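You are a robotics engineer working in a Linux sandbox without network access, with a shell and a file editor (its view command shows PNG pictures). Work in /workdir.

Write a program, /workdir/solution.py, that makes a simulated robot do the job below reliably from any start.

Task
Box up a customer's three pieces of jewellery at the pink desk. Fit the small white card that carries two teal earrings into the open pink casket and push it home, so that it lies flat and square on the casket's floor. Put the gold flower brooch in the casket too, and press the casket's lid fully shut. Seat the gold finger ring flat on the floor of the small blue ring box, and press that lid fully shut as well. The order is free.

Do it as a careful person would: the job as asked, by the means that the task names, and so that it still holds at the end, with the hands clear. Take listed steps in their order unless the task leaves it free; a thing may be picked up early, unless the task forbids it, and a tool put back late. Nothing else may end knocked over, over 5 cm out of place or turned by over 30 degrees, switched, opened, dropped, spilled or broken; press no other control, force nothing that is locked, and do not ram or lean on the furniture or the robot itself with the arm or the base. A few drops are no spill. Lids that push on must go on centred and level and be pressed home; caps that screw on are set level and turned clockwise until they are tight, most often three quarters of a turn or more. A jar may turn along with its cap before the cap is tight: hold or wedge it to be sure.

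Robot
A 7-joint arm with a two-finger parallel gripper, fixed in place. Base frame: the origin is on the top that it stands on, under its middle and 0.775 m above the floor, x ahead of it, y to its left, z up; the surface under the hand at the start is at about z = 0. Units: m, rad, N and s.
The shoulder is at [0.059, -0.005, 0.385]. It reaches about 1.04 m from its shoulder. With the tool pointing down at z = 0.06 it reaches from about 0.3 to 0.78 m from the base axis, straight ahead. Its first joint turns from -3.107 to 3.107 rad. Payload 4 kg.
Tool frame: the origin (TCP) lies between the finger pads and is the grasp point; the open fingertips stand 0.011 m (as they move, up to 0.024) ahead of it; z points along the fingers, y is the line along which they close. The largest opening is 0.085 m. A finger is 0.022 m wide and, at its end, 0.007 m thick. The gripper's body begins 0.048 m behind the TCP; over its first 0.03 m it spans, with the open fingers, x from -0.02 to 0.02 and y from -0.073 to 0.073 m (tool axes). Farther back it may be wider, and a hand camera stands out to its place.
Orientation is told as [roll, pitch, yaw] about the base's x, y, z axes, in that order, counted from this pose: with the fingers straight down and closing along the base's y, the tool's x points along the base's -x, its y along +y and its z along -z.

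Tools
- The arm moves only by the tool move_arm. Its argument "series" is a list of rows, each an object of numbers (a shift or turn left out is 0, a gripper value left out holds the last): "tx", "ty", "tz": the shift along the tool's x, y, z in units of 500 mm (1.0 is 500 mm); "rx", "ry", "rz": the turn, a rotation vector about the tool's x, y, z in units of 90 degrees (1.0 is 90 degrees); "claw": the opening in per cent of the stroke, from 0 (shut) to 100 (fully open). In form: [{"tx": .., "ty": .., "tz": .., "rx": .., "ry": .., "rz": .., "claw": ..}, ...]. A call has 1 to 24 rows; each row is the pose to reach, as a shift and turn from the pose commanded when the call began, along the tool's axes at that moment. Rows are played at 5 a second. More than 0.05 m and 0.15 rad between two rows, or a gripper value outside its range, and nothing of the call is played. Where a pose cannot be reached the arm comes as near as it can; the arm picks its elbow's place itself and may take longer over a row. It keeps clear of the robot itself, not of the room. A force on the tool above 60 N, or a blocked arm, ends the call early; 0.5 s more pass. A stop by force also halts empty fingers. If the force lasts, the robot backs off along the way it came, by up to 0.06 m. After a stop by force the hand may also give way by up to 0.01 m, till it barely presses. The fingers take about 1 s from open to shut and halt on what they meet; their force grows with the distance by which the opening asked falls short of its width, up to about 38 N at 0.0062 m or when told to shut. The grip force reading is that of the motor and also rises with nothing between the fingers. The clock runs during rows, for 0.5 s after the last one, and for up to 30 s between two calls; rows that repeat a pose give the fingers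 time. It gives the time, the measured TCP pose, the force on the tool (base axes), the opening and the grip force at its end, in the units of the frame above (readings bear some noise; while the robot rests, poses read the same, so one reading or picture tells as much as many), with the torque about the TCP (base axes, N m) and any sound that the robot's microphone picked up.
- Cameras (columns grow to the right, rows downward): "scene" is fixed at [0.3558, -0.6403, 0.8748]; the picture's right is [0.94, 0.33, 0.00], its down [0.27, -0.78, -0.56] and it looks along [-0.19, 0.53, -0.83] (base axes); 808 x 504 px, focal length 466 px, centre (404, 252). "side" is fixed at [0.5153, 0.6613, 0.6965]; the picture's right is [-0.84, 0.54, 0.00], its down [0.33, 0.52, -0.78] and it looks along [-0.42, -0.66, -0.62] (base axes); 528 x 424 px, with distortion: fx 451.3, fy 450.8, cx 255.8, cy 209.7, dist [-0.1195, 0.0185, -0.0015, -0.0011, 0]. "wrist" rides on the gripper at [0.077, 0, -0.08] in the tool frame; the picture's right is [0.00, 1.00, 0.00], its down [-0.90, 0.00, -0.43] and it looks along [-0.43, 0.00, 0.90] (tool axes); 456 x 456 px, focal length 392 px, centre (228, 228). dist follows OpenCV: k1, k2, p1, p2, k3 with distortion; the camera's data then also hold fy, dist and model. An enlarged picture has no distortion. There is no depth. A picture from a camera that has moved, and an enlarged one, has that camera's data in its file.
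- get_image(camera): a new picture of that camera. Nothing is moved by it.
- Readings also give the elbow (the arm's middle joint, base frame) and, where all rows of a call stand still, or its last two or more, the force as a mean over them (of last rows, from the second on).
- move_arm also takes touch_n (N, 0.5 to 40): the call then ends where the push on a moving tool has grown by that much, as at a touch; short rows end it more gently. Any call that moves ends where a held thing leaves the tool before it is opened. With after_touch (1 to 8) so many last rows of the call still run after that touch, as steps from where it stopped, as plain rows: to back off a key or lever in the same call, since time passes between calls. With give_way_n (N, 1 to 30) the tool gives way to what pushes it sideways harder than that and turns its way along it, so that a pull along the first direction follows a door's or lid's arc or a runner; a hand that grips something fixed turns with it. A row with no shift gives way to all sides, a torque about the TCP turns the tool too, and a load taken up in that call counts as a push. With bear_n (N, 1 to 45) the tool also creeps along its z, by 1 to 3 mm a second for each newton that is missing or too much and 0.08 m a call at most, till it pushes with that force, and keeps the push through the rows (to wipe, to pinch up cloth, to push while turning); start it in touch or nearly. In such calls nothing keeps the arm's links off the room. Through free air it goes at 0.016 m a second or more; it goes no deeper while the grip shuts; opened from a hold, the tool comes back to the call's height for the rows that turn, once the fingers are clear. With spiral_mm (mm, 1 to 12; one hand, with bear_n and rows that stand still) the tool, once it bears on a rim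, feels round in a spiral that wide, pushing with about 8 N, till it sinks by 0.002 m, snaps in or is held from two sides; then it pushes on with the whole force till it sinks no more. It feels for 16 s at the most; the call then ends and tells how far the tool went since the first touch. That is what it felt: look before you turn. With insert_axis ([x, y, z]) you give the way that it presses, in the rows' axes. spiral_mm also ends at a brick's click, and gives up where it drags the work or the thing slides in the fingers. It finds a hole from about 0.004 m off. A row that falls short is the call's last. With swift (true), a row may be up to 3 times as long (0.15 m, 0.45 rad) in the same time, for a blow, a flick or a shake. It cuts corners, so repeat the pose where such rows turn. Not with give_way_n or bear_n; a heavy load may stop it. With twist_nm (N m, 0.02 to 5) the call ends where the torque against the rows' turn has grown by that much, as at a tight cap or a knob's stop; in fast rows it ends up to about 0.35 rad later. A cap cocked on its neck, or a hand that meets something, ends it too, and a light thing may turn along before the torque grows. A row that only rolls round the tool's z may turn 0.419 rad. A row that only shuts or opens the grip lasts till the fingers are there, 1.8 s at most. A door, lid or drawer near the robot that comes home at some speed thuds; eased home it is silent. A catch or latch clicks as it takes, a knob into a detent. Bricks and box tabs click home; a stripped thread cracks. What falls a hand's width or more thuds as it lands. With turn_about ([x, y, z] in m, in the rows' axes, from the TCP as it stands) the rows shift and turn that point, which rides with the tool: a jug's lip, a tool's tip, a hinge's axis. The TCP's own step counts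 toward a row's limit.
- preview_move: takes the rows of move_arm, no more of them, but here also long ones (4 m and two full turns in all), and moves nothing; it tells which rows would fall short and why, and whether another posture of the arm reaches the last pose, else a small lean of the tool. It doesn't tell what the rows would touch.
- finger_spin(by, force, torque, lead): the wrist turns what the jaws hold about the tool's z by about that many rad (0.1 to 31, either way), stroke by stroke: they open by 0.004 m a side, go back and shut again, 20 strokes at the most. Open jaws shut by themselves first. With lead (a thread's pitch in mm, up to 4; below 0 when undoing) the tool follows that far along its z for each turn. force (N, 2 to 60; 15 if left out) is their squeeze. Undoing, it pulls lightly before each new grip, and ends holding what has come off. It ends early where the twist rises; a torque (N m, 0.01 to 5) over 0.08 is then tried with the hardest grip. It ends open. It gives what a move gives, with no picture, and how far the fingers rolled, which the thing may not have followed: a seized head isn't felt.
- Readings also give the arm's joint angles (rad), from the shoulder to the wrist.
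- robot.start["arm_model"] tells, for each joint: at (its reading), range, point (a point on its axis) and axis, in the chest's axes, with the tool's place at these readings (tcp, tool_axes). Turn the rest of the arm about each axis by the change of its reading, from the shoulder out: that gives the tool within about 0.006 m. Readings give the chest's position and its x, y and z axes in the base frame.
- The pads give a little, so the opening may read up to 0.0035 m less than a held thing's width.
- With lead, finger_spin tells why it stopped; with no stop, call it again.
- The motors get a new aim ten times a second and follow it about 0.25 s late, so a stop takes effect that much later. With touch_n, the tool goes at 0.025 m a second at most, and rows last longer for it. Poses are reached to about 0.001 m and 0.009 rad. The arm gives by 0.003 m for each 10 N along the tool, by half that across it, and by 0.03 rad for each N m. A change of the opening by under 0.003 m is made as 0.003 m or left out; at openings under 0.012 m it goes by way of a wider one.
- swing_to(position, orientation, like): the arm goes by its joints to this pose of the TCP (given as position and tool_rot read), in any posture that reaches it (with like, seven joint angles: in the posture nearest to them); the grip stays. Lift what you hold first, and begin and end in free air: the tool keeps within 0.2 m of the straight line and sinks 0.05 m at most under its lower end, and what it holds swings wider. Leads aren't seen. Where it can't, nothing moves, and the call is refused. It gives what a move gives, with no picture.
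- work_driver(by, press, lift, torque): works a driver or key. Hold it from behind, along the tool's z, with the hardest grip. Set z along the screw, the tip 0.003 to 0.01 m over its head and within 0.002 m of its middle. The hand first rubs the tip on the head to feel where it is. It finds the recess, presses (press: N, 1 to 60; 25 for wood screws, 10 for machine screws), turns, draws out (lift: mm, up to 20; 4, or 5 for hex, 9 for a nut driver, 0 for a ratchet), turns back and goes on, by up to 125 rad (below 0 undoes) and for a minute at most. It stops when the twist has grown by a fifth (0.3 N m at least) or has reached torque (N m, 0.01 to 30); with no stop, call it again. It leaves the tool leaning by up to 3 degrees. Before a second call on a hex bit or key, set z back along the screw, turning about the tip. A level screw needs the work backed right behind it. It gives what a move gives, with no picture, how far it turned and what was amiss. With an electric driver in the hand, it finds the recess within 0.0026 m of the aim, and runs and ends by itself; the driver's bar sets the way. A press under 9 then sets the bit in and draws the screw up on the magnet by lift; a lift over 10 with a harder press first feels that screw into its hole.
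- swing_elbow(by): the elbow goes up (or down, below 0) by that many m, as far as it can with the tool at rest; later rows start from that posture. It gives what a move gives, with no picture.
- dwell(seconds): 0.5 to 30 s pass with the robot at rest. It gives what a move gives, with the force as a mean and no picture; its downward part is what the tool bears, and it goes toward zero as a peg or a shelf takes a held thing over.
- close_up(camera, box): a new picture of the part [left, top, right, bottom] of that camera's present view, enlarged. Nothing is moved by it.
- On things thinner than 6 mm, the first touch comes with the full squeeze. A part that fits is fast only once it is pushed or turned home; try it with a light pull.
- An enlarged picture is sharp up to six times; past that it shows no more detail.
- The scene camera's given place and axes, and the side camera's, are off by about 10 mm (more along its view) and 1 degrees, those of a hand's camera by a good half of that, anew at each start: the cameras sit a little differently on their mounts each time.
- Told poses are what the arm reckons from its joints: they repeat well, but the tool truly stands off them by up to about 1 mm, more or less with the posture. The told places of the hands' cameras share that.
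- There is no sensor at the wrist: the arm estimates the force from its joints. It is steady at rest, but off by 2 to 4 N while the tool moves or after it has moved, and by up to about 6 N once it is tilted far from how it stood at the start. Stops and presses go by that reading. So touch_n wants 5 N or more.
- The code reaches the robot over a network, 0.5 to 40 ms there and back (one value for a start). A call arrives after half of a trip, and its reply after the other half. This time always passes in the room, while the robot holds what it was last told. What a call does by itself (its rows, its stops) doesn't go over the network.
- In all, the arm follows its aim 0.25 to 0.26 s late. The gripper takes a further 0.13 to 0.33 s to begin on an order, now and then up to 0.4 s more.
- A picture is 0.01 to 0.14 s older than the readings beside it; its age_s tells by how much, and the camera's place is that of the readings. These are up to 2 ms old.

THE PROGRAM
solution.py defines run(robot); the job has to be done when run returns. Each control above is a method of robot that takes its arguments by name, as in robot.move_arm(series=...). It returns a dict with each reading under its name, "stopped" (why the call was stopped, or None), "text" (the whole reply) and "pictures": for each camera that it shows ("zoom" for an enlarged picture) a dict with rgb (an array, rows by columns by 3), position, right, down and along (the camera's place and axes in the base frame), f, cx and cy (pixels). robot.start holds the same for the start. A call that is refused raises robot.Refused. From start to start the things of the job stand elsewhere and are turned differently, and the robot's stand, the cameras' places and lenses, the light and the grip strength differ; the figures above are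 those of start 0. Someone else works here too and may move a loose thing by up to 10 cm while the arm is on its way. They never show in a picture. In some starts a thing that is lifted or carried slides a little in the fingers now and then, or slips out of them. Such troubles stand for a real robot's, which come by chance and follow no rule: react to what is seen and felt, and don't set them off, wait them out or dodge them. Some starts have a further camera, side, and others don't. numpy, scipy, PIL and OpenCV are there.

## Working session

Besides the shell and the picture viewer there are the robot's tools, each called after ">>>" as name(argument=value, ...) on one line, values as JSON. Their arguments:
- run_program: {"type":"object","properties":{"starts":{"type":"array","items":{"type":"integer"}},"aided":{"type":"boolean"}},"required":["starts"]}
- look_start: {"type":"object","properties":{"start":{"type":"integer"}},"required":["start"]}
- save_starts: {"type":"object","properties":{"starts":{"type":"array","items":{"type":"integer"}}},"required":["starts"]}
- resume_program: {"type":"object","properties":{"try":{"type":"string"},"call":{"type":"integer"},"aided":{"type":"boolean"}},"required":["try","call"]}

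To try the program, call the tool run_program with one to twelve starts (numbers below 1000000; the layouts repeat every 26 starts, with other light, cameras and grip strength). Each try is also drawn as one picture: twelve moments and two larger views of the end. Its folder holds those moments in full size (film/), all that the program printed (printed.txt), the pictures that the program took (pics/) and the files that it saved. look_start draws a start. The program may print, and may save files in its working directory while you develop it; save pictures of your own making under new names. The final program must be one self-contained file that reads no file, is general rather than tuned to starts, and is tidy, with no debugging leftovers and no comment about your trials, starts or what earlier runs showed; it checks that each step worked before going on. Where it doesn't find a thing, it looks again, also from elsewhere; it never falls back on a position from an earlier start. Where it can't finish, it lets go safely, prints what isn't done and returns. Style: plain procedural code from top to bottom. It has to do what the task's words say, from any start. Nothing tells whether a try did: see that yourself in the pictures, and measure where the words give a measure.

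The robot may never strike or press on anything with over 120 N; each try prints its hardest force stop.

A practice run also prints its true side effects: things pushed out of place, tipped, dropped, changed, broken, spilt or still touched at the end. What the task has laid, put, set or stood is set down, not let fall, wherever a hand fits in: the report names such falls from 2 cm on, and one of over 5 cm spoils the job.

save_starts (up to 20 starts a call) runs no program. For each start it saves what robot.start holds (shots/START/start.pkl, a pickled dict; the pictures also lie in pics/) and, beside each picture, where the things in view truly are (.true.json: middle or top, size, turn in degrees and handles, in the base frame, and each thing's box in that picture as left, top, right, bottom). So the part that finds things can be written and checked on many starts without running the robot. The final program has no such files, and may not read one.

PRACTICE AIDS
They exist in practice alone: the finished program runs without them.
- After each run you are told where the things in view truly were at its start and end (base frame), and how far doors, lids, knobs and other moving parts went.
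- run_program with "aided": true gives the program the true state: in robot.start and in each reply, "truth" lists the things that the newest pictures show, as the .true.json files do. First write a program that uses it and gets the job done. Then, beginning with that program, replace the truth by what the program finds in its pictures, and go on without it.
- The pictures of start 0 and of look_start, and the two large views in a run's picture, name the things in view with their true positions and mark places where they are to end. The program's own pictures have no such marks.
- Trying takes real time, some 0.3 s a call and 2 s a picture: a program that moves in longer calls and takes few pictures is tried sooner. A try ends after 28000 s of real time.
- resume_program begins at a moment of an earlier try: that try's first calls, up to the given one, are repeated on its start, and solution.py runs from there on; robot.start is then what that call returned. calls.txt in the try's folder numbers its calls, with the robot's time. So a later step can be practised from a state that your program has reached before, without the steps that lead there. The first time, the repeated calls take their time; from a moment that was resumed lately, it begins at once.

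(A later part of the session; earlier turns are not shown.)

```bash
cd /workdir && cat src/b_see.py src/d_move.py
```

```text
# ------------------------------------------------------------------------------------ seeing

def make_view(picture, blocks):
    """A picture with its camera's data and with how much each pixel is of each colour."""
    rgb = np.asarray(picture['rgb'], np.float32)
    logs = np.log(cv2.GaussianBlur(rgb, (0, 0), 0.7) + 6)
    red, blue = logs[..., 0] - logs[..., 1], logs[..., 2] - logs[..., 1]
    colours = {
        'gold': ramp(-blue, 0.05, 0.45) * ramp(red, -0.1, 0.05),
        'teal': ramp(-red, 0.1, 0.5) * ramp(blue, 0.35, 0.15),
        'blue': ramp(blue, 0.1, 0.3) * ramp(red, 0.1, -0.1),
        'pale': ramp(abs(red), 0.35, 0.2) * ramp(abs(blue + 0.05), 0.45, 0.25),
        'pink': ramp(red, 0.2, 0.4) * ramp(blue, -0.2, -0.05),
        'wine': ramp(red, 0.45, 0.65) * ramp(blue, -0.1, 0.0),
        'light': logs[..., 1],
        'warm': -blue,
        'brass': -blue - 0.5 * logs[..., 1],
    }
    return Record(rgb=rgb, blocks=blocks, peaks={}, colours=colours, shades=np.dstack([logs[..., 1], red, blue]),
                  eye=np.array(picture['position']), focal=picture['f'],
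                  axes=np.array([picture['right'], picture['down'], picture['along']]).T,
                  centre=np.array([picture['cx'], picture['cy']]) - 0.5)


def project(view, points):
    local = (points - view.eye) @ view.axes
    return local[..., :2] / np.maximum(local[..., 2:], 1e-3) * view.focal + view.centre


def in_picture(view, points, border=2):
    pixels = project(view, points)
    return ((pixels > border) & (pixels < np.array(view.rgb.shape[1::-1]) - 1 - border)).all(-1)


def sample(image, pixels):
    pixels = pixels.astype(np.float32)
    return cv2.remap(image, pixels[..., 0], pixels[..., 1], cv2.INTER_LINEAR)


def from_above(view, image, corner, cell, size, z):
    """The image laid on the level z, as a square array indexed by x and y from the corner."""
    plane = np.array([[0, cell, corner[0]], [cell, 0, corner[1]], [0, 0, z]])
    plane[:, 2] -= view.eye
    camera = np.array([[view.focal, 0, view.centre[0]], [0, view.focal, view.centre[1]], [0, 0, 1]])
    warp = camera @ view.axes.T @ plane
    laid = cv2.warpPerspective(image, warp, (size, size), flags=cv2.INTER_LINEAR | cv2.WARP_INVERSE_MAP)
    steps = np.arange(size, dtype=np.float32)
    return laid * (warp[2, 0] * steps + warp[2, 1] * steps[:, None] + warp[2, 2] > 0)


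def calibrate(views, opening):
    """The wrist camera's shift and turn on its mount, from the fingers' outline on the desk."""
    redness = np.max([view.rgb[..., 0] - view.rgb[..., 1] for view in views], 0)
    desk = cv2.GaussianBlur(redness, (0, 0), 0.7) > 0.55 * np.median(redness)
    distance = ndimage.distance_transform_edt(desk) - ndimage.distance_transform_edt(~desk)
    distance = cv2.GaussianBlur(distance - 0.5 * np.sign(distance), (0, 0), 1.0)
    inner, tip = opening / 2, fingertip(opening)
    outline = np.vstack([
        lattice([PAD_HALF], inner + np.linspace(0.001, 0.005, 6), [tip - 0.0039]),
        lattice(np.linspace(-0.004, 0.004, 6), [inner], [tip]),
        lattice([-PAD_HALF], [inner], tip - np.linspace(0.007, 0.022, 8)),
        lattice([PAD_HALF], [inner + PAD_THICK], tip - np.linspace(0.0045, 0.0065, 2))])
    outline = np.vstack([outline, outline * [1, -1, 1]])

    def misfit(fix):
        lens = Record(eye=LENS + fix[:3], axes=Rotation.from_rotvec(fix[3:]).as_matrix() @ LENS_AXES,
                      focal=views[0].focal, centre=views[0].centre)
        off = ndimage.map_coordinates(distance, project(lens, outline).T[::-1], order=1, mode='nearest')
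        return np.r_[off / 1.5, fix[:3] @ LENS_AXES / [0.004, 0.004, 0.008], fix[3:] / 0.006]

    fix = np.zeros(6)
    for scale in (10, 3, 1):
        fix = least_squares(misfit, fix, loss='soft_l1', f_scale=scale, x_scale=0.001).x
    if np.mean(misfit(fix) ** 2) > 0.8:
        raise Trouble('the fingers did not stand out against the desk')
    return fix


def correct(view, fix):
    """Move a wrist view's camera to where the calibration puts it."""
    tool = view.axes @ LENS_AXES.T
    view.eye = view.eye + tool @ fix[:3]
    view.axes = tool @ Rotation.from_rotvec(fix[3:]).as_matrix() @ LENS_AXES
    return view


def marks(name):
    """What a thing looks like: tests, each a colour, a constant and weighted sets of points.

    A test comes to about 1 on the thing and to 0 or less elsewhere.
    """
    arcs = [(k * np.pi / 3, (k + 1) * np.pi / 3) for k in range(6)]
    if name == 'ring':
        band, hole, outside = (circle(radius, 0.004) for radius in (0.0095, 0.003, 0.014))
        return [('brass', 0, (2.6, circle(0.0095, 0.004, 4, *arc)), (-1.3, circle(0.014, 0.004, 4, *arc)),
                 (-1.3, circle(0.004, 0.004, 4, *arc))) for arc in arcs] \
            + [('warm', 0, (6, band), (-6, outside)), ('warm', 1.2, (6, outside), (-6, hole)),
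               ('light', 1.1, (2.5, outside), (-2.5, hole)), ('gold', 1.2, (-1.5, outside))] \
            + [('gold', 1.5, (5, outside), (-5, np.roll(outside, k, 0)[[0, 1, 8, 9]])) for k in (0, 2, 4, 6)]
    if name == 'brooch':
        return [('gold', 0, (1.1, circle(0.0165, 0.005, 6, *arc)), (-1.1, circle(0.023, 0.005, 6, *arc))) for arc in arcs] \
            + [('gold', 0, (1.2, circle(0.010, 0.007)))]
    if name == 'card':
        drops = [lattice(np.linspace(-0.013, 0.001, 5), [y], [0.005]) for y in (-0.0107, 0.0107)]
        studs = lattice([0.0105], [-0.0107, 0.0107], [0.003])
        return [('teal', 0, (1.1, drop), (-1.1, drop + [0, y, 0])) for drop in drops for y in (-0.009, 0.009)] \
            + [('gold', 0, (1.7, studs), (-1.7, studs - [0.03, 0, 0]))] \
            + [('pale', 0, (1.0, side(PIECES[name].half - 0.004, 0.001, k))) for k in range(4)]
    box = BOXES[name]
    hinge, lid_axes = lid_frame(box, LID_OPEN - np.linspace(0, 0.01 / box.half[0] / 2, 5))
    clasp = hinge + np.vstack([lid_axes @ [-2 * box.half[0] - 0.002, y, 0.003] for y in (-0.003, 0.003)])
    beside = np.vstack([clasp + [0, y, 0] for y in (-0.018, 0.018)])
    tests = [('gold', 0, (4.5, clasp), (-4.5, beside))]
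    for k in (1, 2, 3):
        rim = side(box.half - WALL / 2, box.rim, k)
        if name == 'ring box':
            tests.append(('blue', 0, (1.3, rim), (-1.3, side(box.half + 0.012, box.rim, k))))
        else:
            within = side(box.half - 3 * WALL, box.rim, k)
            tests += [('light', 0, (1.6, rim), (-1.6, within)), ('wine', 0, (1.1, side(box.half - 6 * WALL, box.rim, k)))]
    if name == 'ring box':
        tests += [('pale', 0, (1.0, lattice([-0.013, -0.004], [-0.013, 0, 0.013], [box.floor]))), ('blue', 0, (1.6, beside))]
    return tests


def scan(view, name, centre, reach, base=0.0, cell=0.002):
    """The poses within reach of the centre that best fit a thing's marks, as (score, pose), best first."""
    tests = marks(name)
    border = int(0.075 / cell)
    count = 2 * int(reach / cell) + 1
    corner = np.asarray(centre[:2]) - cell * (count // 2 + border)
    blur = max(0.3, 0.4 * cell * view.focal / (view.eye[2] - base))
    layers = {}

    def mean(colour, points, direction):
        key = colour, points[0, 2]
        if key not in layers:
            image = cv2.GaussianBlur(view.colours[colour], (0, 0), blur)
            layers[key] = from_above(view, image, corner, cell, count + 2 * border, base + key[1])
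        shifts = np.round(placed(points, (0, 0, direction))[:, :2] / cell).astype(int) + border
        return sum(layers[key][i:i + count, j:j + count] for i, j in shifts) / len(shifts)

    scores, directions = np.zeros((2, count, count))
    is_round = name in PIECES and PIECES[name].round
    for direction in [0.0] if is_round else np.radians(np.arange(0, 360, 5)):
        total = 0
        for colour, constant, *terms in tests:
            value = constant + sum(weight * mean(colour, points, direction) for weight, points in terms)
            total = total + 1 / np.maximum(value, 0.03)
        directions[len(tests) / total > scores] = direction
        scores = np.maximum(scores, len(tests) / total)
    whole = from_above(view, np.ones_like(view.colours['pale']), corner + cell * border, cell, count, base)
    scores *= ndimage.minimum_filter(whole, int(0.03 / cell), mode='nearest') > 0.9
    peaks = []
    for _ in range(3):
        index = np.unravel_index(scores.argmax(), scores.shape)
        peaks.append((scores[index], np.r_[corner + cell * (border + np.array(index)), directions[index]]))
        cv2.circle(scores, (int(index[1]), int(index[0])), int(0.03 / cell), 0, -1)
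    return peaks


def outline(name):
    """Points on a thing's level edges and the outward direction at each."""
    box = BOXES.get(name)
    if name == 'card':
        rectangles = [(PIECES[name].half, 0.001)]
    elif name == 'ring box':
        rectangles = [(box.half, box.rim), (box.half, 0.0)]
    else:
        rectangles = [(box.half, box.rim), (box.half - WALL, box.rim), (box.half - WALL, box.floor)]
    points = [side(half, z, k, 14) for half, z in rectangles for k in range(4)]
    normals = [np.tile(circle(1, 0, 4)[k], (14, 1)) for _ in rectangles for k in range(4)]
    return np.vstack(points), np.vstack(normals)


def fit_edges(view, name, pose, blocks, base=0.0, spread=(0.002, 0.002, 0.04)):
    """Settle a pose on the edges that can be seen, with some play in size; also gives their crispness (0 to 1)."""
    points, normals = outline(name)
    points = points + [0, 0, base]
    seen = np.ones(len(points), bool)
    image = {'ring box': view.colours['blue'], 'card': view.colours['pale'], 'casket': view.shades}[name]
    if name == 'ring box':
        # Its silhouette is the foot of the walls that face the camera and the rim of the others.
        facing = ((view.eye - placed(points, pose)) * placed(normals, pose * [0, 0, 1])).sum(1) > 0
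        seen = (facing == (points[:, 2] == 0)) & (normals[:, 0] < 0.5)
    for shift in (-0.0005, 0.0005):
        where = placed(points + [0, 0, 0.0008] + shift * normals, pose)
        seen &= in_picture(view, where, 12) & ~hidden(where, view.eye, blocks)
    if seen.sum() < 14:
        return pose, 0.0
    points, normals = points[seen], normals[seen]
    pixel = (view.eye[2] - base) / view.focal
    random = np.random.default_rng(0)
    guess, cover = np.r_[pose, 1.0], np.diag(np.square([*spread, 0.015]))
    for gap in np.geomspace(0.0014, max(0.0004, pixel), 10):
        blurred = cv2.GaussianBlur(image, (0, 0), 0.6 * gap / pixel)
        trials = random.multivariate_normal(guess, cover, 600)
        sized = points * np.c_[trials[:, 3], trials[:, 3], np.ones(len(trials))][:, None]
        inner, outer = [sample(blurred, project(view, placed(sized + shift * normals, trials[:, :3])))
                        for shift in (-gap, gap)]
        contrast = np.linalg.norm(inner - outer, axis=-1) if image.ndim == 3 else inner - outer
        crisp = np.tanh(contrast / 0.4).mean(1)
        best = trials[np.argsort(20 * (trials[:, 3] - 1) ** 2 - crisp)[:30]]
        guess, cover = best.mean(0), 0.75 * np.cov(best.T) + 0.25 * cover
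    return guess[:3], crisp.max()


# ------------------------------------------------------------------------------------ moving

def attitude(heading, pitch, roll):
    """Tool axes with the camera towards the heading; a positive pitch lifts the camera's side."""
    return turn('z', np.add(heading, np.pi)) @ FINGERS_DOWN @ turn('y', pitch) @ turn('x', roll)


def angle_between(tools, other):
    return np.arccos(np.clip(((tools * other).sum((-1, -2)) - 1) / 2, -1, 1))


def posture(tcps, tools):
    """Tool poses as the arm takes them: the wrist's radius and azimuth, height, twist and lean."""
    wrist = tcps[..., :2] - WRIST_BACK * tools[..., :2, 2] - ARM_AXIS
    azimuth = np.arctan2(wrist[..., 1], wrist[..., 0])
    local = turn('z', -azimuth) @ tools
    x, z = local[..., 0], local[..., 2]
    level = x + x[..., 2:] / (1 - z[..., 2:]) * (z - UP)
    twist = np.arctan2(level[..., 1], level[..., 0])
    return np.stack([np.linalg.norm(wrist, axis=-1), azimuth, tcps[..., 2], twist, z[..., 0], z[..., 1]], -1)


def tool_poses(postures):
    radius, azimuth, height, twist, outward, across = postures.T
    z = np.c_[outward, across, -np.sqrt(1 - outward ** 2 - across ** 2)]
    level = np.c_[np.cos(twist), np.sin(twist), 0 * twist]
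    x = level - (level * z).sum(1, keepdims=True) / (1 - z[:, 2:]) * (z - UP)
    tools = turn('z', azimuth) @ np.stack([x, np.cross(z, x), z], -1)
    wrist = ARM_AXIS + radius[:, None] * np.c_[np.cos(azimuth), np.sin(azimuth)]
    return np.c_[wrist + WRIST_BACK * tools[:, :2, 2], height], tools


def lowest(tools, opening):
    """How far the lowest corner of the pads lies under the TCP."""
    corners = lattice([-PAD_HALF, PAD_HALF], np.array([-1, 1]) * (opening / 2 + PAD_THICK), [fingertip(opening)])
    return -(tools[..., 2, :] @ corners.T).min(-1)


def shut_fingers(tools, way):
    """Where the TCP is from the lower front edge of the shut fingers as they push this level way."""
    front = abs(way @ tools)[:, :2] @ [PAD_HALF, PAD_THICK]
    return np.outer(lowest(tools, 0), UP) - np.outer(front, way) - fingertip(0) * tools[:, :, 2] * [1, 1, 0]


def held_pose(job):
    """The height and the pose of the piece in the fingers, as far as they are known."""
    level = job.tool @ attitude(0, job.held.pitch, 0).T
    middle = job.tcp + level @ job.held.offset
    return middle[2], np.r_[middle[:2], np.arctan2(level[1, 0], level[0, 0]) + job.held.turned]


def note(job, reply):
    """Keep the robot's newest readings."""
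    job.tcp = np.array(reply['position'], float)
    job.tool = Rotation.from_euler('xyz', reply['tool_rot']).as_matrix() @ FINGERS_DOWN
    job.opening = min(max(reply['gripper_width'], 0.0), STROKE)
    job.joints = np.array(reply['joint angles'], float)
    return reply.get('stopped')


def command(job, control, **arguments):
    """Give the robot one order; gives the reason if it was stopped on the way."""
    try:
        stopped = note(job, getattr(job.robot, control)(**arguments))
    except job.robot.Refused as refusal:
        raise Trouble(f'{control} was refused: {refusal}')
    if stopped and job.held:
        note(job, job.robot.dwell(seconds=0.6))
    if job.held and job.opening < PIECES[job.held.name].grip - 0.008:
        name = job.held.name
        job.last_seen[name] = 0.0, held_pose(job)[1]
        job.held = job.chosen = None
        raise Trouble(f'the {name} slipped out of the fingers')
    return stopped


def play(job, tcps, tools, **options):
    """Move through these poses; gives the reason if the move was stopped on the way."""
    for first in range(0, len(tcps), 24):
        shifts = (tcps[first:first + 24] - job.tcp) @ job.tool / 0.5
        turns = Rotation.from_matrix(job.tool.T @ tools[first:first + 24]).as_rotvec() / (np.pi / 2)
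        rows = [dict(zip(('tx', 'ty', 'tz', 'rx', 'ry', 'rz'), row)) for row in np.c_[shifts, turns].tolist()]
        stopped = command(job, 'move_arm', series=rows, **options)
        if stopped:
            return stopped
    return None


def straight(job, tcp, tool, step=0.02, **options):
    swing = Rotation.from_matrix(job.tool.T @ tool).as_rotvec()
    count = int(max(np.linalg.norm(tcp - job.tcp) / step, np.linalg.norm(swing) / 0.08)) + 1
    shares = np.linspace(0, 1, count + 1)[1:, None]
    return play(job, job.tcp + shares * (tcp - job.tcp),
                job.tool @ Rotation.from_rotvec(shares * swing).as_matrix(), **options)


def feel(job, tcp, tool, step=0.001, force=6):
    """Go straight towards a pose; tells whether something firm was met on the way."""
    while straight(job, tcp, tool, step, touch_n=force):
        stop = job.tcp
        if np.linalg.norm(tcp - stop) < 0.0015:
            return False
        probe = stop + (tcp - stop) * min(1, 0.005 / np.linalg.norm(tcp - stop))
        if straight(job, probe, tool, 0.001, touch_n=force) and np.linalg.norm(job.tcp - stop) < 0.0015:
            return True
    return False


def set_fingers(job, opening):
    if abs(opening - job.opening) > 0.002:
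        command(job, 'move_arm', series=[{'claw': 100 * min(opening / STROKE, 1)}])


def glide(start, end, step):
    """Poses between two postures, no farther apart than the step."""
    tcps, tools = tool_poses(np.linspace(start, end, 9))
    longest = max(np.linalg.norm(np.diff(tcps, axis=0), axis=1).max(), angle_between(tools[1:], tools[:-1]).max() / 3.3)
    return tool_poses(np.linspace(start, end, int(8 * longest / step) + 2)[1:])


def drawn_back(tcp, tool, height):
    """The posture reached by drawing the tool back along its axis to this height."""
    result = posture(tcp + tool[:, 2] * max(height - tcp[2], 0) / tool[2, 2], tool)
    result[0] = max(result[0], WRIST_RADIUS[0])
    return result


def cross(job, tcp, tool):
    """Go up, across and down to a pose; a piece is carried as low as the way allows."""
    start, end = posture(job.tcp, job.tool), posture(tcp, tool)
    low = min(job.tcp[2], tcp[2])
    if not job.held:
        low = min(0.22, low + 0.8 * max(np.linalg.norm(tcp - job.tcp) + 0.1 * abs(end[3] - start[3]) - 0.02, 0))
    shape = hand_shape(job.opening, job.held)
    ways = []
    for height in np.arange(low, max(low, 1.5 * MAP_TOP) + 0.03, 0.015):
        rise, fall = drawn_back(job.tcp, job.tool, height), drawn_back(tcp, tool, height)
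        crowded = crowding(job, *glide(rise, fall, 0.015), shape, room=0.01).max()
        ways.append((crowded + 2 * height, [rise, fall, end]))
        if crowded == 0:
            break
    for goal in min(ways, key=lambda option: option[0])[1]:
        here = posture(job.tcp, job.tool)
        if abs(goal - here)[:3].max() > 0.004 or abs(goal - here).max() > 0.02:
            sinking = goal[2] < min(here[2] - 0.004, 0.2)
            stopped = play(job, *glide(here, goal, 0.016 if sinking else 0.028 if job.held else 0.036))
            if stopped:
                raise Trouble(f'the arm was stopped: {stopped}')
        if abs(job.joints[2]) > 0.8 and abs(job.joints[1]) > 0.3:
            command(job, 'swing_elbow', by=0.3)
        if np.linalg.norm(tool_poses(goal[None])[0] - job.tcp) > 0.03:
            raise Trouble('the arm fell short of its way')


def unwind(job):
    """In the free air by the arm, raise the elbow and turn the wrist back if it has flipped over."""
    here = posture(job.tcp, job.tool)
    cross(job, *(values[0] for values in tool_poses(np.array([[0.26, here[1], 0.26, here[3], 0.34, 0]]))))
    command(job, 'swing_elbow', by=0.3)
    if abs(job.joints[4]) > np.pi / 2:
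        like = wrap(job.joints * [1, 1, 1, 1, 1, -1, 1] + [0, 0, 0, 0, np.pi, 0, np.pi])
        orientation = Rotation.from_matrix(job.tool @ FINGERS_DOWN).as_euler('xyz')
        command(job, 'swing_to', position=job.tcp.tolist(), orientation=orientation.tolist(), like=like.tolist())


def travel(job, tcp, tool):
    """Go to a pose, first unwinding the arm if its last joint would run out of range on the way."""
    twist = posture(tcp, tool)[3] - posture(job.tcp, job.tool)[3]
    if abs(job.joints[6] + twist) > 3.0 and abs(twist) > 0.3:
        unwind(job)
    cross(job, tcp, tool)
    for _ in range(3):
        off = np.linalg.norm(tcp - job.tcp) + 0.1 * angle_between(tool, job.tool)
        if off < 0.0025 or straight(job, tcp, tool):
            break
    if off > 0.005:
        unwind(job)
        raise Trouble('the arm could not reach its pose')


def choose(job, tools, routes, costs, shape, without=None):
    """The option that is within reach, clear of its surroundings and cheapest: (cost, index)."""
    radius, azimuth, _, twist = np.moveaxis(posture(routes, tools[:, None])[..., :4], -1, 0)
    reachable = (radius >= WRIST_RADIUS[0]) & (radius < WRIST_RADIUS[1]) \
        & (azimuth < MAX_AZIMUTH) & (abs(twist) < MAX_TWIST)
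    costs = costs + 0.3 * ramp(abs(twist[:, 0]), 2.0, MAX_TWIST) + 0.05 * abs(twist[:, 0] - posture(job.tcp, job.tool)[3])
    for tool in job.tried:
        costs = costs + ramp(angle_between(tools, tool), 0.5, 0.0)
    order = np.argsort(costs)
    order = order[reachable.all(1)[order] & np.isfinite(costs[order])]
    best = np.inf, None
    for first in range(0, len(order), 16):
        batch = order[first:first + 16]
        if costs[batch[0]] >= best[0]:
            break
        stations = np.concatenate([routes[batch], (routes[batch, 1:] + routes[batch, :-1]) / 2], 1)
        totals = costs[batch] + 6 * crowding(job, stations, tools[batch, None], shape, without=without).max(1)
        if totals.min() < best[0]:
            best = totals.min(), batch[totals.argmin()]
    return best


def line_up(job, options, opening, look, without=None):
    """Go to the start of the best route and look again there, until the route holds good."""
    for _ in range(4):
        tools, routes, costs = options()
        index = choose(job, tools, routes, costs, hand_shape(opening, job.held), without)[1]
        if index is None:
            raise Trouble('no way of holding the hand is within reach')
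        job.chosen = tools[index]
        travel(job, routes[index, 0], tools[index])
        if not job.held:
            set_fingers(job, opening)
        look()
        tool, route = (values[index] for values in options()[:2])
        if np.linalg.norm(route[0] - job.tcp) < 0.006 and angle_between(tool, job.tool) < 0.1:
            straight(job, route[0], tool)
            return route, tool
    raise Trouble('things did not stay where they were seen')
```

```bash
cd /workdir && cat src/e_find.py src/z_dev.py
```

```text
# ----------------------------------------------------------------------------------- finding

def wide_view(job):
    picture = job.robot.get_image(camera='wrist')['pictures']['wrist']
    return correct(make_view(picture, hand_blocks(job)), job.fix)


def keep_view(job):
    """Take a whole picture, keep it for searching and add it to the map."""
    job.views.append(wide_view(job))
    carve(job, job.views[-1])
    del job.views[:-MAX_VIEWS]


def close_view(job, points):
    """An enlarged picture of the part of the wrist camera's view that holds these points."""
    first = job.views[0]
    lens = Record(eye=job.tcp + job.tool @ LENS, axes=job.tool @ LENS_AXES, focal=first.focal, centre=first.centre)
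    pixels = project(correct(lens, job.fix), points)
    limit = min(first.rgb.shape[:2])
    size = int(np.clip(np.ptp(pixels, axis=0).max(), limit / 5, limit))
    left, top = np.clip((pixels.min(0) + pixels.max(0) - size) / 2, 0, limit - size).astype(int).tolist()
    picture = job.robot.close_up(camera='wrist', box=[left, top, left + size, top + size])['pictures']['zoom']
    return correct(make_view(picture, hand_blocks(job)), job.fix)


def survey(job):
    """Look over the desk, in two rings round the arm, for as far as the desk goes."""
    start = posture(job.tcp, job.tool)
    start[2] = max(start[2], 0.33)
    straight(job, *(values[0] for values in tool_poses(start[None])))
    set_fingers(job, 0.07)
    twist = 0.6 if job.views else 0.0
    spots = [(np.array([radius, azimuth, height, twist, np.sin(pitch), 0]),
              ARM_AXIS + seen * np.array([np.cos(azimuth), np.sin(azimuth)]), around)
             for radius, height, pitch, seen, around in ((0.25, 0.31, 0.26, 0.28, 0.12), (0.33, 0.34, 0.44, 0.50, 0.06))
             for azimuth in MAX_AZIMUTH - 0.02 - np.radians(np.arange(0, 260, 32))]
    near = list(range(len(spots) // 2))
    while near:
        index = min(near, key=lambda k: abs(spots[k][0] - posture(job.tcp, job.tool))[[0, 1, 0]].sum())
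        travel(job, *(values[0] for values in tool_poses(spots.pop(index)[0][None])))
        job.views.append(wide_view(job))
        job.tint = np.median([desk_tint(view) for view in job.views], 0)
        carve(job, job.views[-1])
        near = [k for k, (_, seen, around) in enumerate(spots)
                if max(bare_share(job, seen, 0.06), bare_share(job, seen, around)) > 0.12]
    job.fix = calibrate(job.views, job.opening)
    for view in job.views:
        correct(view, job.fix)
    recarve(job)
    update_heights(job)


def look_at(job, target, distance, aim):
    """Bring the camera as nearly over a point as it can be, with the point aim off the tool's axis."""
    heading, pitch, roll = lattice(np.radians(np.arange(0, 360, 15)), aim + np.radians([-30, -20, -10, 0, 10, 20]),
                                   np.radians([-25, -12, 0, 12, 25])).T
    tools = attitude(heading, pitch, roll)
    rays = tools @ [-np.sin(aim), 0, np.cos(aim)]
    eyes = target - distance * rays
    blocked = hidden(target + 0.03 * UP, eyes, solids(job)[:len(STAND)])
    costs = 8 * (1 + rays[:, 2]) + 0.5 * roll ** 2 + 3 * blocked
    for eye in job.looked_from:
        costs += ramp(np.linalg.norm(eyes - eye, axis=1), 0.1, 0.0)
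    tcps = eyes - tools @ LENS
    cost, index = choose(job, tools, tcps[:, None], costs, hand_shape(job.opening, job.held))
    if cost > 8:
        return False
    travel(job, tcps[index], tools[index])
    job.looked_from.append(eyes[index])
    keep_view(job)
    return True


def extent(name, pose, base, slack):
    """Points that bound a thing and the slack round it."""
    if name in PIECES:
        return circle(max(PIECES[name].half) * 1.3 + slack, base, 8) + [*pose[:2], 0]
    box = BOXES[name]
    reach = max(box.half) + slack
    return np.vstack([circle(1.3 * reach, 0, 8), circle(reach, box.rim + 2 * box.half[0], 8)]) + [*pose[:2], 0]


def confirm(job, name, pose, base):
    """Look closely for a thing near a pose from where the camera is, and note where it lies."""
    slack = 0.045 if name == 'casket' else 0.02
    view = close_view(job, extent(name, pose, base, slack))
    cell = 0.0004 if name in PIECES and PIECES[name].round else 0.001
    score, pose = scan(view, name, pose, slack, base, cell)[0]
    if name in PIECES and floor_under(job, pose) != base:
        base = floor_under(job, pose)
        score, pose = scan(view, name, pose, slack / 2, base, cell)[0]
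    crisp = 1.0
    if name == 'card' and score >= 0.65:
        pose = fit_edges(view, name, pose, view.blocks + solids(job), base)[0]
    elif name in BOXES and score >= 0.65:
        pose, crisp = fit_edges(view, name, pose, view.blocks + box_solids(name, pose, LID_OPEN))
    if score < 0.65 or crisp < 0.5:
        return False
    job.poses[name] = pose
    job.last_seen[name] = base, pose
    update_heights(job)
    return True


def sightings(job, name):
    """Where the kept views may show a thing, on the desk or in an open box: (score, base, pose)."""
    found = []
    for view in job.views:
        if name not in view.peaks:
            ahead = view.axes[:, 2] / min(view.axes[2, 2], -0.5)
            peaks = scan(view, name, view.eye - ahead * view.eye[2], 0.7 * view.eye[2])
            view.peaks[name] = [(score, 0.0, pose) for score, pose in peaks]
            for box in open_boxes(job) if name in PIECES else []:
                score, pose = scan(view, name, job.poses[box], max(BOXES[box].half), BOXES[box].floor)[0]
                if inside(job, box, pose):
                    view.peaks[name].append((score + 0.2, BOXES[box].floor, pose))
        found += view.peaks[name]
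    radius = 1.3 * max((BOXES.get(name) or PIECES[name]).half) + 0.015
    return [(score * (1 if base else ramp(bare_share(job, pose, radius), 0.0, 0.4)), base, pose)
            for score, base, pose in found
            if job.desk[cells_of(circle(0.04, 0) + pose)].any() and np.linalg.norm(pose[:2] - ARM_AXIS) < 0.68]


def find(job, name):
    """Find a thing: try where it was last, then its likeliest sightings, then look from elsewhere."""
    job.poses.pop(name, None)
    job.veiled.discard(name)
    job.looked_from = []
    last = job.last_seen.get(name)
    origin = last[1][:2] if last else job.tcp[:2]
    places = [place for place in lattice(*[np.arange(-0.72, 0.73, 0.12)] * 2)
              if np.linalg.norm(place - ARM_AXIS) < 0.52 and bare_share(job, place, 0.05) > 0.3]
    places.sort(key=lambda place: np.linalg.norm(place - origin))
    places = [job.poses[box][:2] for box in open_boxes(job) if not last] + places
    rejected = []
    for _ in range(30):
        leads = [(2.0, *last)] if last and not rejected else sightings(job, name)
        leads = [lead for lead in leads if lead[0] > 0.35 and sum(
            np.linalg.norm(lead[2][:2] - spot) < 0.015 for spot in rejected) < (2 if lead[0] > 0.7 else 1)]
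        if leads:
            _, base, pose = max(leads, key=lambda lead: lead[0])
            distance, aim = (0.36, 0.16) if job.held else (0.33, 0.26)
            if look_at(job, np.r_[pose[:2], base], distance, aim) and confirm(job, name, pose, base):
                return
            rejected.append(pose[:2])
        elif places:
            look_at(job, np.r_[places.pop(0), 0], 0.36, 0.3)
        else:
            break
    raise Trouble(f'the {name} was not found')


def follow_box(job, name):
    """Settle a box's pose on its edges as the camera sees them now; tells whether they were there."""
    pose = job.poses[name]
    view = close_view(job, placed(outline(name)[0] * [1.3, 1.3, 1], pose))
    fitted, crisp = fit_edges(view, name, pose, view.blocks + solids(job))
    if crisp < 0.5 or np.linalg.norm(fitted[:2] - pose[:2]) > 0.006:
        return False
    job.poses[name] = fitted
    job.last_seen[name] = 0.0, fitted
    return True


def refresh(job, name):
    """Measure a thing again from where the camera is; if it can't be seen there, find it.

    A thing that then turns out not to have moved is only veiled from here, and keeps its pose.
    """
    base, pose = job.last_seen[name]
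    seen = confirm(job, name, pose, base) if name in PIECES else follow_box(job, name)
    if not seen and name not in job.veiled:
        keep_view(job)
        find(job, name)
        if np.linalg.norm(job.poses[name][:2] - pose[:2]) < 0.005:
            job.veiled.add(name)


def refresh_held_card(job):
    """Measure how the card sits in the fingers."""
    base, pose = held_pose(job)
    view = wide_view(job)
    fitted, crisp = fit_edges(view, 'card', pose, view.blocks[:-1], base, (0.003, 0.003, 0.08))
    if crisp > 0.75:
        job.held.offset[:2] += (fitted - pose)[:2] @ turn('z', pose[2] - job.held.turned)[:2, :2]
        job.held.turned += fitted[2] - pose[2]




# ======================= dev logging =======================
import pickle, time as _time
np.set_printoptions(precision=4, suppress=True, linewidth=200)
_D = Record(n=0, truth={}, t=0, calls=0, job=None, t0=_time.time(), log=open('log.txt', 'w'))
_N = {'ring': 'finger ring', 'brooch': 'flower brooch', 'card': 'drop earring card', 'casket': 'pink trinket casket', 'ring box': 'blue ring box'}
def _log(*a):
    print('%3d %5.1f' % (_D.calls, _D.t), *a, file=_D.log, flush=True)
_print = print
def print(*a, **k):
    if 'file' in k: return _print(*a, **k)
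    _print('[%d]' % _D.calls, *a); _log('PRINT', *a)
def _true(name):
    t = _D.truth.get(_N[name])
    if t: 
        c = t.get('centre', t.get('top')); return np.array([c[0], c[1], np.radians(t['yaw'] + 90)]), c[2], t.get('tilt')
def _err(name, pose):
    t = _true(name)
    return '' if t is None or pose is None else 'err %s z%.3f' % (np.r_[(pose - t[0])[:2] * 1000, np.degrees(wrap(pose[2] - t[0][2]))].round(1), t[1])
class _Robot:
    def __init__(self, r): self.r = r; self.start = r.start; self.Refused = r.Refused
    def __getattr__(self, k):
        def f(**kw):
            rep = getattr(self.r, k)(**kw); _D.calls += 1; _D.t = rep.get('time', _D.t)
            for t in rep.get('truth') or []: _D.truth[t['name']] = t
            if k in ('get_image', 'close_up'):
                j = _D.job; pic = dict(list(rep['pictures'].values())[0])
                pickle.dump(dict(pic=pic, kind=k, truth=rep.get('truth'), **{a: getattr(j, a, None) for a in ('fix', 'tcp', 'tool', 'opening', 'poses', 'lids', 'last_seen', 'tint')}, held=j.held and vars(j.held), blocks=hand_blocks(j)), open('v%03d.pkl' % _D.calls, 'wb'))
            else:
                _log('   ', k[:4], len(kw.get('series', [])), {a: b for a, b in kw.items() if a != 'series'} or '', np.array(rep['position']), 'w', rep['gripper_width'], 'F', np.array(rep['ft_force']).round(1), 'q', np.array(rep['joint angles']).round(2), (rep['stopped'] or '')[:70], rep.get('sound', ''))
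            return rep
        return f
def _wrap(name, after):
    f = globals()[name]
    def g(*a, **k):
        r = f(*a, **k); after(r, *a, **k); return r
    g.__name__ = name; globals()[name] = g
def _enter(name):
    f = globals()[name]
    def g(job, *a, **k):
        _D.job = job; _log('>>', name, *[x for x in a if isinstance(x, str)]); return f(job, *a, **k)
    g.__name__ = name; globals()[name] = g
def _scan(r, view, name, centre, reach, base=0.0, cell=0.002):
    if cell < 0.002: _log('  scan', name, 'score %.2f' % r[0][0], r[0][1], _err(name, r[0][1]))
_wrap('scan', _scan)
_wrap('fit_edges', lambda r, view, name, pose, *a, **k: _log('  edges', name, 'crisp %.2f' % r[1], 'moved', np.r_[(r[0] - pose)[:2] * 1000, np.degrees(r[0][2] - pose[2])].round(1), _err(name, r[0])))
_wrap('calibrate', lambda r, *a: _log('  fix', r))
def _choose(r, job, tools, routes, costs, shape, without=None):
    import sys
    if sys._getframe(2).f_code.co_name == 'pick': return
    if r[1] is None: return _log('  choose none')
    T = tools[r[1]]; q = posture(routes[r[1], -1], T)
    _log('  choose %.2f own %.2f' % (r[0], costs[r[1]]), 'crowd', crowding(job, routes[r[1]], T[None], shape, without=without).round(2), 'head %.0f pitch %.0f roll %.0f' % tuple(np.degrees([np.arctan2(T[1, 1], T[0, 1]) + np.pi / 2, np.arctan2(T[2, 0], -T[2, 2]), np.arcsin(-T[2, 1])])), 'r %.3f az %.0f tw %.0f' % (q[0], np.degrees(q[1]), np.degrees(q[3])))
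_wrap('choose', _choose)
for _n in ('survey', 'find', 'pick', 'place', 'lies_well', 'nudge_brooch', 'shove', 'unwind', 'shut', 'back_off', 'put_back', 'withdraw'): _enter(_n)
_run = run
def run(robot):
    for t in robot.start.get('truth') or []: _D.truth[t['name']] = t
    try: _run(_Robot(robot))
    finally:
        j = _D.job
        pickle.dump({a: getattr(j, a, None) for a in ('carved', 'desk', 'heights', 'poses', 'last_seen', 'fix', 'tint')}, open('map.pkl', 'wb'))
        _log('real %.0fs' % (_time.time() - _D.t0))
```

```bash
cd /workdir && cat src/f_job.py
```

```text
# ----------------------------------------------------------------------------------- the job

def grasps(job, name):
    """Ways of taking a piece: the tools, the TCPs as the fingers close, and the angles."""
    piece = PIECES[name]
    base, pose = job.last_seen[name]
    headings = np.radians(np.arange(0, 360, 10)) if piece.round else pose[2] + np.array([0, np.pi])
    angles = lattice(headings, PITCHES, [0] if piece.round else np.radians([-5, -2.5, 0, 2.5, 5]))
    tools = attitude(*angles.T)
    pinch = np.zeros((len(tools), 3))
    pinch[:, 0] = -0.007 * np.clip(angles[:, 1] / 0.3, -1, 1)
    pinch[:, 2] = fingertip(piece.grip) - 0.003
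    tcps = placed(np.array([[piece.hold, 0, 0]]), pose) - np.einsum('nij,nj->ni', tools, pinch)
    tcps[:, 2] = base + piece.gap + lowest(tools, piece.grip)
    return tools, tcps, angles


def hold_of(job, name, tcp, heading, pitch):
    """How a piece sits in the fingers when they take it at this pose."""
    base, pose = job.last_seen[name]
    offset = (np.r_[pose[:2], base] - tcp) @ turn('z', heading) * [1, 0, 1]
    turned = 0.0 if PIECES[name].round else wrap(pose[2] - heading)
    return Record(name=name, offset=offset, pitch=pitch, turned=turned)


def far_end(job):
    """The sign of the casket's y at the end that is farther from the arm."""
    pose = job.poses['casket']
    return np.sign((pose[:2] - ARM_AXIS) @ turn('z', pose[2])[:2, 1]) or 1.0


def placings(job, held):
    """Ways of lowering the piece in the fingers onto the floor of its box."""
    piece = PIECES[held.name]
    box, pose = BOXES[piece.box], job.poses[piece.box]
    if held.name == 'card':
        headings, shifts = np.array([0, np.pi]) - wrap(2 * held.turned) / 2, [CARD_SHIFT]
    elif held.name == 'brooch':
        headings, shifts = np.radians(np.arange(0, 360, 10)), [-0.008, -0.002, 0.004]
    else:
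        headings, shifts = np.radians(np.arange(0, 360, 45)), [0.0]
    heading, roll, shift = lattice(pose[2] + headings, np.radians([-2.5, 0, 2.5]), shifts).T
    tools = attitude(heading, held.pitch, roll)
    spots = np.c_[0 * shift, shift * (far_end(job) if piece.box == 'casket' else 0), 0 * shift + box.floor]
    offset = held.offset * [piece.box == 'casket', 1, 1]
    tcps = placed(spots, pose) - tools @ (offset @ attitude(0, held.pitch, 0))
    costs = 100 * roll ** 2 + 0.3 * (1 + np.cos(heading - pose[2]))
    looks = tcps + HOVER * UP - HOVER * np.tan(max(held.pitch - 0.1, 0)) * np.c_[np.cos(heading), np.sin(heading), 0 * roll]
    return tools, np.stack([looks, tcps + HOVER * UP, tcps], 1), costs


def pick(job, name):
    """Take a piece from where it lies, in a way that also lets it be laid into its box."""
    piece = PIECES[name]
    base = job.last_seen[name][0]
    opening = piece.grip + 0.006 if base else piece.opening
    tools, tcps, angles = grasps(job, name)
    twists = posture(tcps, tools)[:, 3]
    later = np.full(len(tools), np.inf)
    for pitch in PITCHES:
        k = np.argmin(abs(angles[:, 1] - pitch) + abs(angles[:, 2]))
        held = hold_of(job, name, tcps[k], *angles[k, :2])
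        ways = placings(job, held)
        cost, best = choose(job, *ways, hand_shape(piece.grip + RELEASE, held))
        if best is not None:
            roll = abs(twists - posture(ways[1][best, -1], ways[0][best])[3])
            later = np.where(angles[:, 1] == pitch, cost + 0.12 * roll, later)

    def options():
        tools, tcps, angles = grasps(job, name)
        hovers = tcps - HOVER * tools[:, :, 2]
        rim = circle(max(piece.half), job.last_seen[name][0] + 0.004, 8) + [*job.poses[name][:2], 0]
        unseen = hidden(rim, (hovers + tools @ LENS)[:, None], solids(job)).mean(1)
        costs = 3 * angles[:, 1] ** 2 + 150 * angles[:, 2] ** 2 + 3 * unseen + later
        return tools, np.stack([hovers, tcps], 1), costs

    (hover, tcp), tool = line_up(job, options, opening, lambda: refresh(job, name))
    reach = lowest(tool, piece.grip) - lowest(tool, job.opening) + piece.gap - 0.001 * (name == 'card')
    contact = tcp - reach * UP
    if not feel(job, contact - 0.008 * tool[:, 2], tool, 0.005, 8):
        straight(job, contact - 0.004 * UP, tool, 0.001, touch_n=6)
    if job.tcp[2] > contact[2] + 0.003:
        raise Trouble(f'the fingers met something over the {name}')
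    tcp[2] = np.clip(job.tcp[2], contact[2] - 0.0015, contact[2] + 0.001) + reach
    straight(job, tcp, tool)
    set_fingers(job, 0.0)
    if abs(job.opening - piece.grip) > 0.14 * piece.grip:
        width = job.opening
        set_fingers(job, opening)
        del job.poses[name]
        raise Trouble(f'the fingers closed to {1000 * width:.0f} mm, which is not the {name}')
    heading = np.arctan2(tool[1, 1], tool[0, 1]) + np.pi / 2
    job.held = hold_of(job, name, job.tcp, heading, np.arctan2(tool[2, 0], -tool[2, 2]))
    job.taken_at = job.tcp, job.tool
    del job.poses[name]
    job.veiled.discard(name)
    job.laid.discard(name)
    for view in job.views:
        view.peaks[name] = []
    if straight(job, hover, tool, 0.01):
        raise Trouble(f'the {name} could not be lifted')


def let_go(job):
    """Open the fingers just enough to leave the piece where it stands, and rise from it."""
    job.last_seen[job.held.name] = (max(held_pose(job)[0], 0.0), held_pose(job)[1])
    job.held = None
    set_fingers(job, job.opening + RELEASE)
    straight(job, job.tcp + HOVER * UP, job.tool, 0.008)


def place(job, name):
    """Lower the piece in the fingers onto the floor of its box, push it home and let go."""
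    piece = PIECES[name]
    box = BOXES[piece.box]

    def look():
        if name == 'card':
            refresh_held_card(job)
        refresh(job, piece.box)

    (_, hover, tcp), tool = line_up(job, lambda: placings(job, job.held), job.opening + RELEASE, look)
    if np.linalg.norm(hover - job.tcp) > 0.003:
        straight(job, hover, tool)
    if not feel(job, tcp + 0.006 * UP, tool, 0.004, 7):
        straight(job, tcp - 0.005 * UP, tool, 0.001, touch_n=6)
    if job.tcp[2] > tcp[2] + 0.0065:
        raise Trouble(f'the {name} did not reach the floor of the {piece.box}')
    if name == 'card':
        inward = turn('z', job.poses['casket'][2])[:, 1] * far_end(job) * (CARD_HOME - CARD_SHIFT)
        straight(job, job.tcp + 0.002 * UP, tool)
        straight(job, job.tcp + inward, tool, 0.002)
    if piece.push:
        straight(job, job.tcp - 0.012 * UP, tool, 0.001, touch_n=piece.push)
    let_go(job)
    job.last_seen[name] = box.floor, job.last_seen[name][1]
    job.laid.add(name)


def lies_well(job, name):
    """Look whether a piece lies on the floor of its box; the card must be square and off the brooch."""
    piece = PIECES[name]
    refresh(job, name)
    base, pose = job.last_seen[name]
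    if base != BOXES[piece.box].floor:
        return False
    refresh(job, piece.box)
    if name == 'card':
        askew = abs(wrap(2 * (pose[2] - job.poses[piece.box][2]))) / 2
        apart = np.linalg.norm(np.maximum(abs(relative(job.poses.get('brooch', pose + 1), pose)) - piece.half, 0))
        if askew > np.radians(3) or apart < PIECES['brooch'].half[0] - 0.008:
            return False
    return inside(job, piece.box, pose, min(piece.half) - 0.004)


def shove(job, name, stroke, look, beyond=0.0):
    """Lower the shut fingers to a box's floor and push along the stroke, which is in the box's frame."""
    def options():
        pose = job.poses[name]
        ends = placed(np.c_[stroke(), [0, 0]], pose)
        way = (ends[1] - ends[0]) / np.linalg.norm(ends[1] - ends[0])
        heading, pitch, roll = lattice(pose[2] + np.radians([0, 90, 180, 270]), *[np.radians(np.arange(-15, 16, 5))] * 2).T
        tools = attitude(heading, pitch, roll)
        first, last = ends[:, None] + shut_fingers(tools, way) + (BOXES[name].floor + 0.002) * UP
        costs = 3 * (pitch ** 2 + roll ** 2) + 0.3 * (1 + np.cos(heading - pose[2]))
        return tools, np.stack([first + HOVER * UP, first, last, last + HOVER * UP], 1), costs

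    (_, first, last, _), tool = line_up(job, options, 0.0, look)
    way = (last - first) / np.linalg.norm(last - first)
    if not feel(job, first, tool, 0.004, 7):
        feel(job, last + beyond * way, tool, 0.003, 8)
        straight(job, job.tcp - 0.003 * way, tool)
    straight(job, job.tcp + HOVER * UP, tool, 0.01)


def nudge_brooch(job):
    """Slide the brooch to the near end of the casket, to make room for the card."""
    box, radius = BOXES['casket'], PIECES['brooch'].half[0]
    goal = WALL + radius + 0.0015 - box.half[1]

    def brooch_at():
        return relative(job.poses['brooch'], job.poses['casket']) * [1, far_end(job)]

    def stroke():
        x, y = brooch_at()
        return np.array([[x, y + radius + 0.007], [x, goal + radius]]) * [1, far_end(job)]

    for _ in range(3):
        if brooch_at()[1] < goal + 0.005:
            return
        shove(job, 'casket', stroke, lambda: (refresh(job, 'brooch'), refresh(job, 'casket')))
        expected = placed(np.array([[brooch_at()[0], far_end(job) * goal, 0]]), job.poses['casket'])[0]
        job.last_seen['brooch'] = box.floor, expected
        if not lies_well(job, 'brooch'):
            raise Trouble('the brooch is not in the casket')
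    raise Trouble('the brooch would not slide aside')


def free_ring(job):
    """If the ring lies close behind the lid of its box, slide the empty box a little away from it."""
    x, y = relative(job.poses['ring'], job.poses['ring box'])
    inner = BOXES['ring box'].half[0] - WALL
    if inner < x < 0.075 and abs(y) < 0.055 and not job.box_slid:
        shove(job, 'ring box', lambda: [[-PAD_HALF, 0], [-inner, 0]], lambda: refresh(job, 'ring box'), BOX_SLIDE)
        job.box_slid = True
        pose = job.poses['ring box']
        job.last_seen['ring box'] = 0.0, np.r_[placed(np.array([[-BOX_SLIDE, 0, 0]]), pose)[0, :2], pose[2]]
        find(job, 'ring box')
        find(job, 'ring')


def pack(job, name):
    """Put a piece into its box, unless it lies well there already, and check the outcome."""
    piece = PIECES[name]
    if job.held and len(job.tried) > 1:
        put_back(job)
    if piece.box not in job.poses or job.tried:
        find(job, piece.box)
    if not job.held:
        if name not in job.poses:
            find(job, name)
        if name == 'ring':
            free_ring(job)
        may_stay = job.last_seen[name][0] and (name != 'card' or name in job.laid)
        if not (may_stay and lies_well(job, name)):
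            pick(job, name)
    if job.held:
        place(job, name)
        if not lies_well(job, name):
            raise Trouble(f'the {name} does not lie well in the {piece.box}')
    if name == 'brooch':
        nudge_brooch(job)


def shut(job, name):
    """Swing a lid over with the shut fingers, press it home and check its height."""
    box = BOXES[name]
    if name not in job.poses:
        find(job, name)

    def options():
        pose = job.poses[name]
        heading, pitch, roll = lattice(pose[2] + np.radians([0, 90, 150, 165, 180, 195, 210, 270]),
                                       *[np.radians(np.arange(-15, 16, 5))] * 2).T
        tools = attitude(heading, pitch, roll)
        hinge, lid_axes = lid_frame(box, np.linspace(LID_OPEN, 0.15, 9))
        arc = hinge + lid_axes @ [-1.5 * box.half[0], 0, box.lid]
        behind = arc[0] + [0.015, 0, 0]
        way = placed(np.vstack([behind + [0, 0, HOVER], behind, arc]), pose)
        backward = turn('z', pose[2])[:, 0]
        costs = 5 * (pitch ** 2 + roll ** 2) + 0.5 * (1 + np.cos(heading - pose[2])) + 3 * ramp(backward @ tools[:, :, 2].T, 0, 0.3)
        return tools, way + shut_fingers(tools, -backward)[:, None], costs

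    route, tool = line_up(job, options, 0.0, lambda: refresh(job, name), without=name)
    if feel(job, route[1], tool, 0.005, 7):
        raise Trouble(f'the fingers met something behind the lid of the {name}')
    arc = np.vstack([np.linspace(a, b, 4)[1:] for a, b in zip(route[1:], route[2:])])
    for tcps in (arc[:12], arc[12:]):
        play(job, tcps, np.array([tool] * len(tcps)), touch_n=12)
    top = box.rim + 0.001 + box.lid
    for force in LID_PUSHES:
        pressed = straight(job, np.r_[route[-1, :2], top + lowest(tool, 0) - 0.015], tool, 0.001, touch_n=force)
        if pressed and -0.005 < job.tcp[2] - lowest(job.tool, 0) - top < 0.0012:
            job.lids[name] = 0.0
            break
    straight(job, job.tcp + HOVER * UP, tool, 0.01)
    if job.lids[name]:
        raise Trouble(f'the lid of the {name} is not shut')


def back_off(job):
    """After trouble, draw the hand up out of whatever it is near."""
    if job.tcp[2] < 0.12:
        straight(job, job.tcp + 0.02 * UP, job.tool, 0.005, touch_n=15)
        straight(job, job.tcp - 0.05 * job.tool[:, 2], job.tool, 0.01, touch_n=15)


def put_back(job):
    """Set the piece in the fingers down where it was taken from."""
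    tcp, tool = job.taken_at
    travel(job, tcp + HOVER * UP, tool)
    feel(job, tcp - 0.003 * UP, tool, 0.003)
    let_go(job)


def attempt(job, step, *names, tries=8):
    """Carry out a step, afresh and in another way after each trouble; tells whether it was done."""
    job.tried = []
    for _ in range(tries):
        job.chosen = None
        job.veiled.clear()
        try:
            step(job, *names)
            return True
        except Trouble as trouble:
            print(f'{step.__name__}: {trouble}')
            if job.chosen is not None:
                job.tried.append(job.chosen)
        try:
            back_off(job)
        except Trouble as trouble:
            print(f'{step.__name__}: {trouble}')
    return False


def withdraw(job):
    start = posture(job.tcp, job.tool)
    start[2] = max(start[2], 0.28)
    travel(job, *(values[0] for values in tool_poses(start[None])))


def run(robot):
    job = Record(robot=robot, fix=np.zeros(6), views=[], poses={}, last_seen={}, held=None, looked_from=[],
                 veiled=set(), laid=set(), box_slid=False, lids={name: LID_OPEN for name in BOXES}, heights=[])
    note(job, robot.start)
    recarve(job)
    if not attempt(job, survey, tries=2):
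        print('Not done: the desk could not be surveyed, so nothing was packed.')
        return
    for name in BOXES:
        attempt(job, find, name, tries=1)
    recarve(job)
    for name in PIECES:
        attempt(job, find, name, tries=1)
    undone = []
    for box in BOXES:
        missing = []
        for name in (name for name in PIECES if PIECES[name].box == box):
            if not attempt(job, pack, name):
                missing.append(f'the {name} is not packed')
                if job.held:
                    attempt(job, put_back, tries=2)
        if missing or not attempt(job, shut, box, tries=2):
            undone += missing + [f'the {box} is not shut']
    attempt(job, withdraw, tries=2)
    print('Not done: ' + '; '.join(undone) + '.' if undone else 'All three pieces are packed and both lids are shut.')
```

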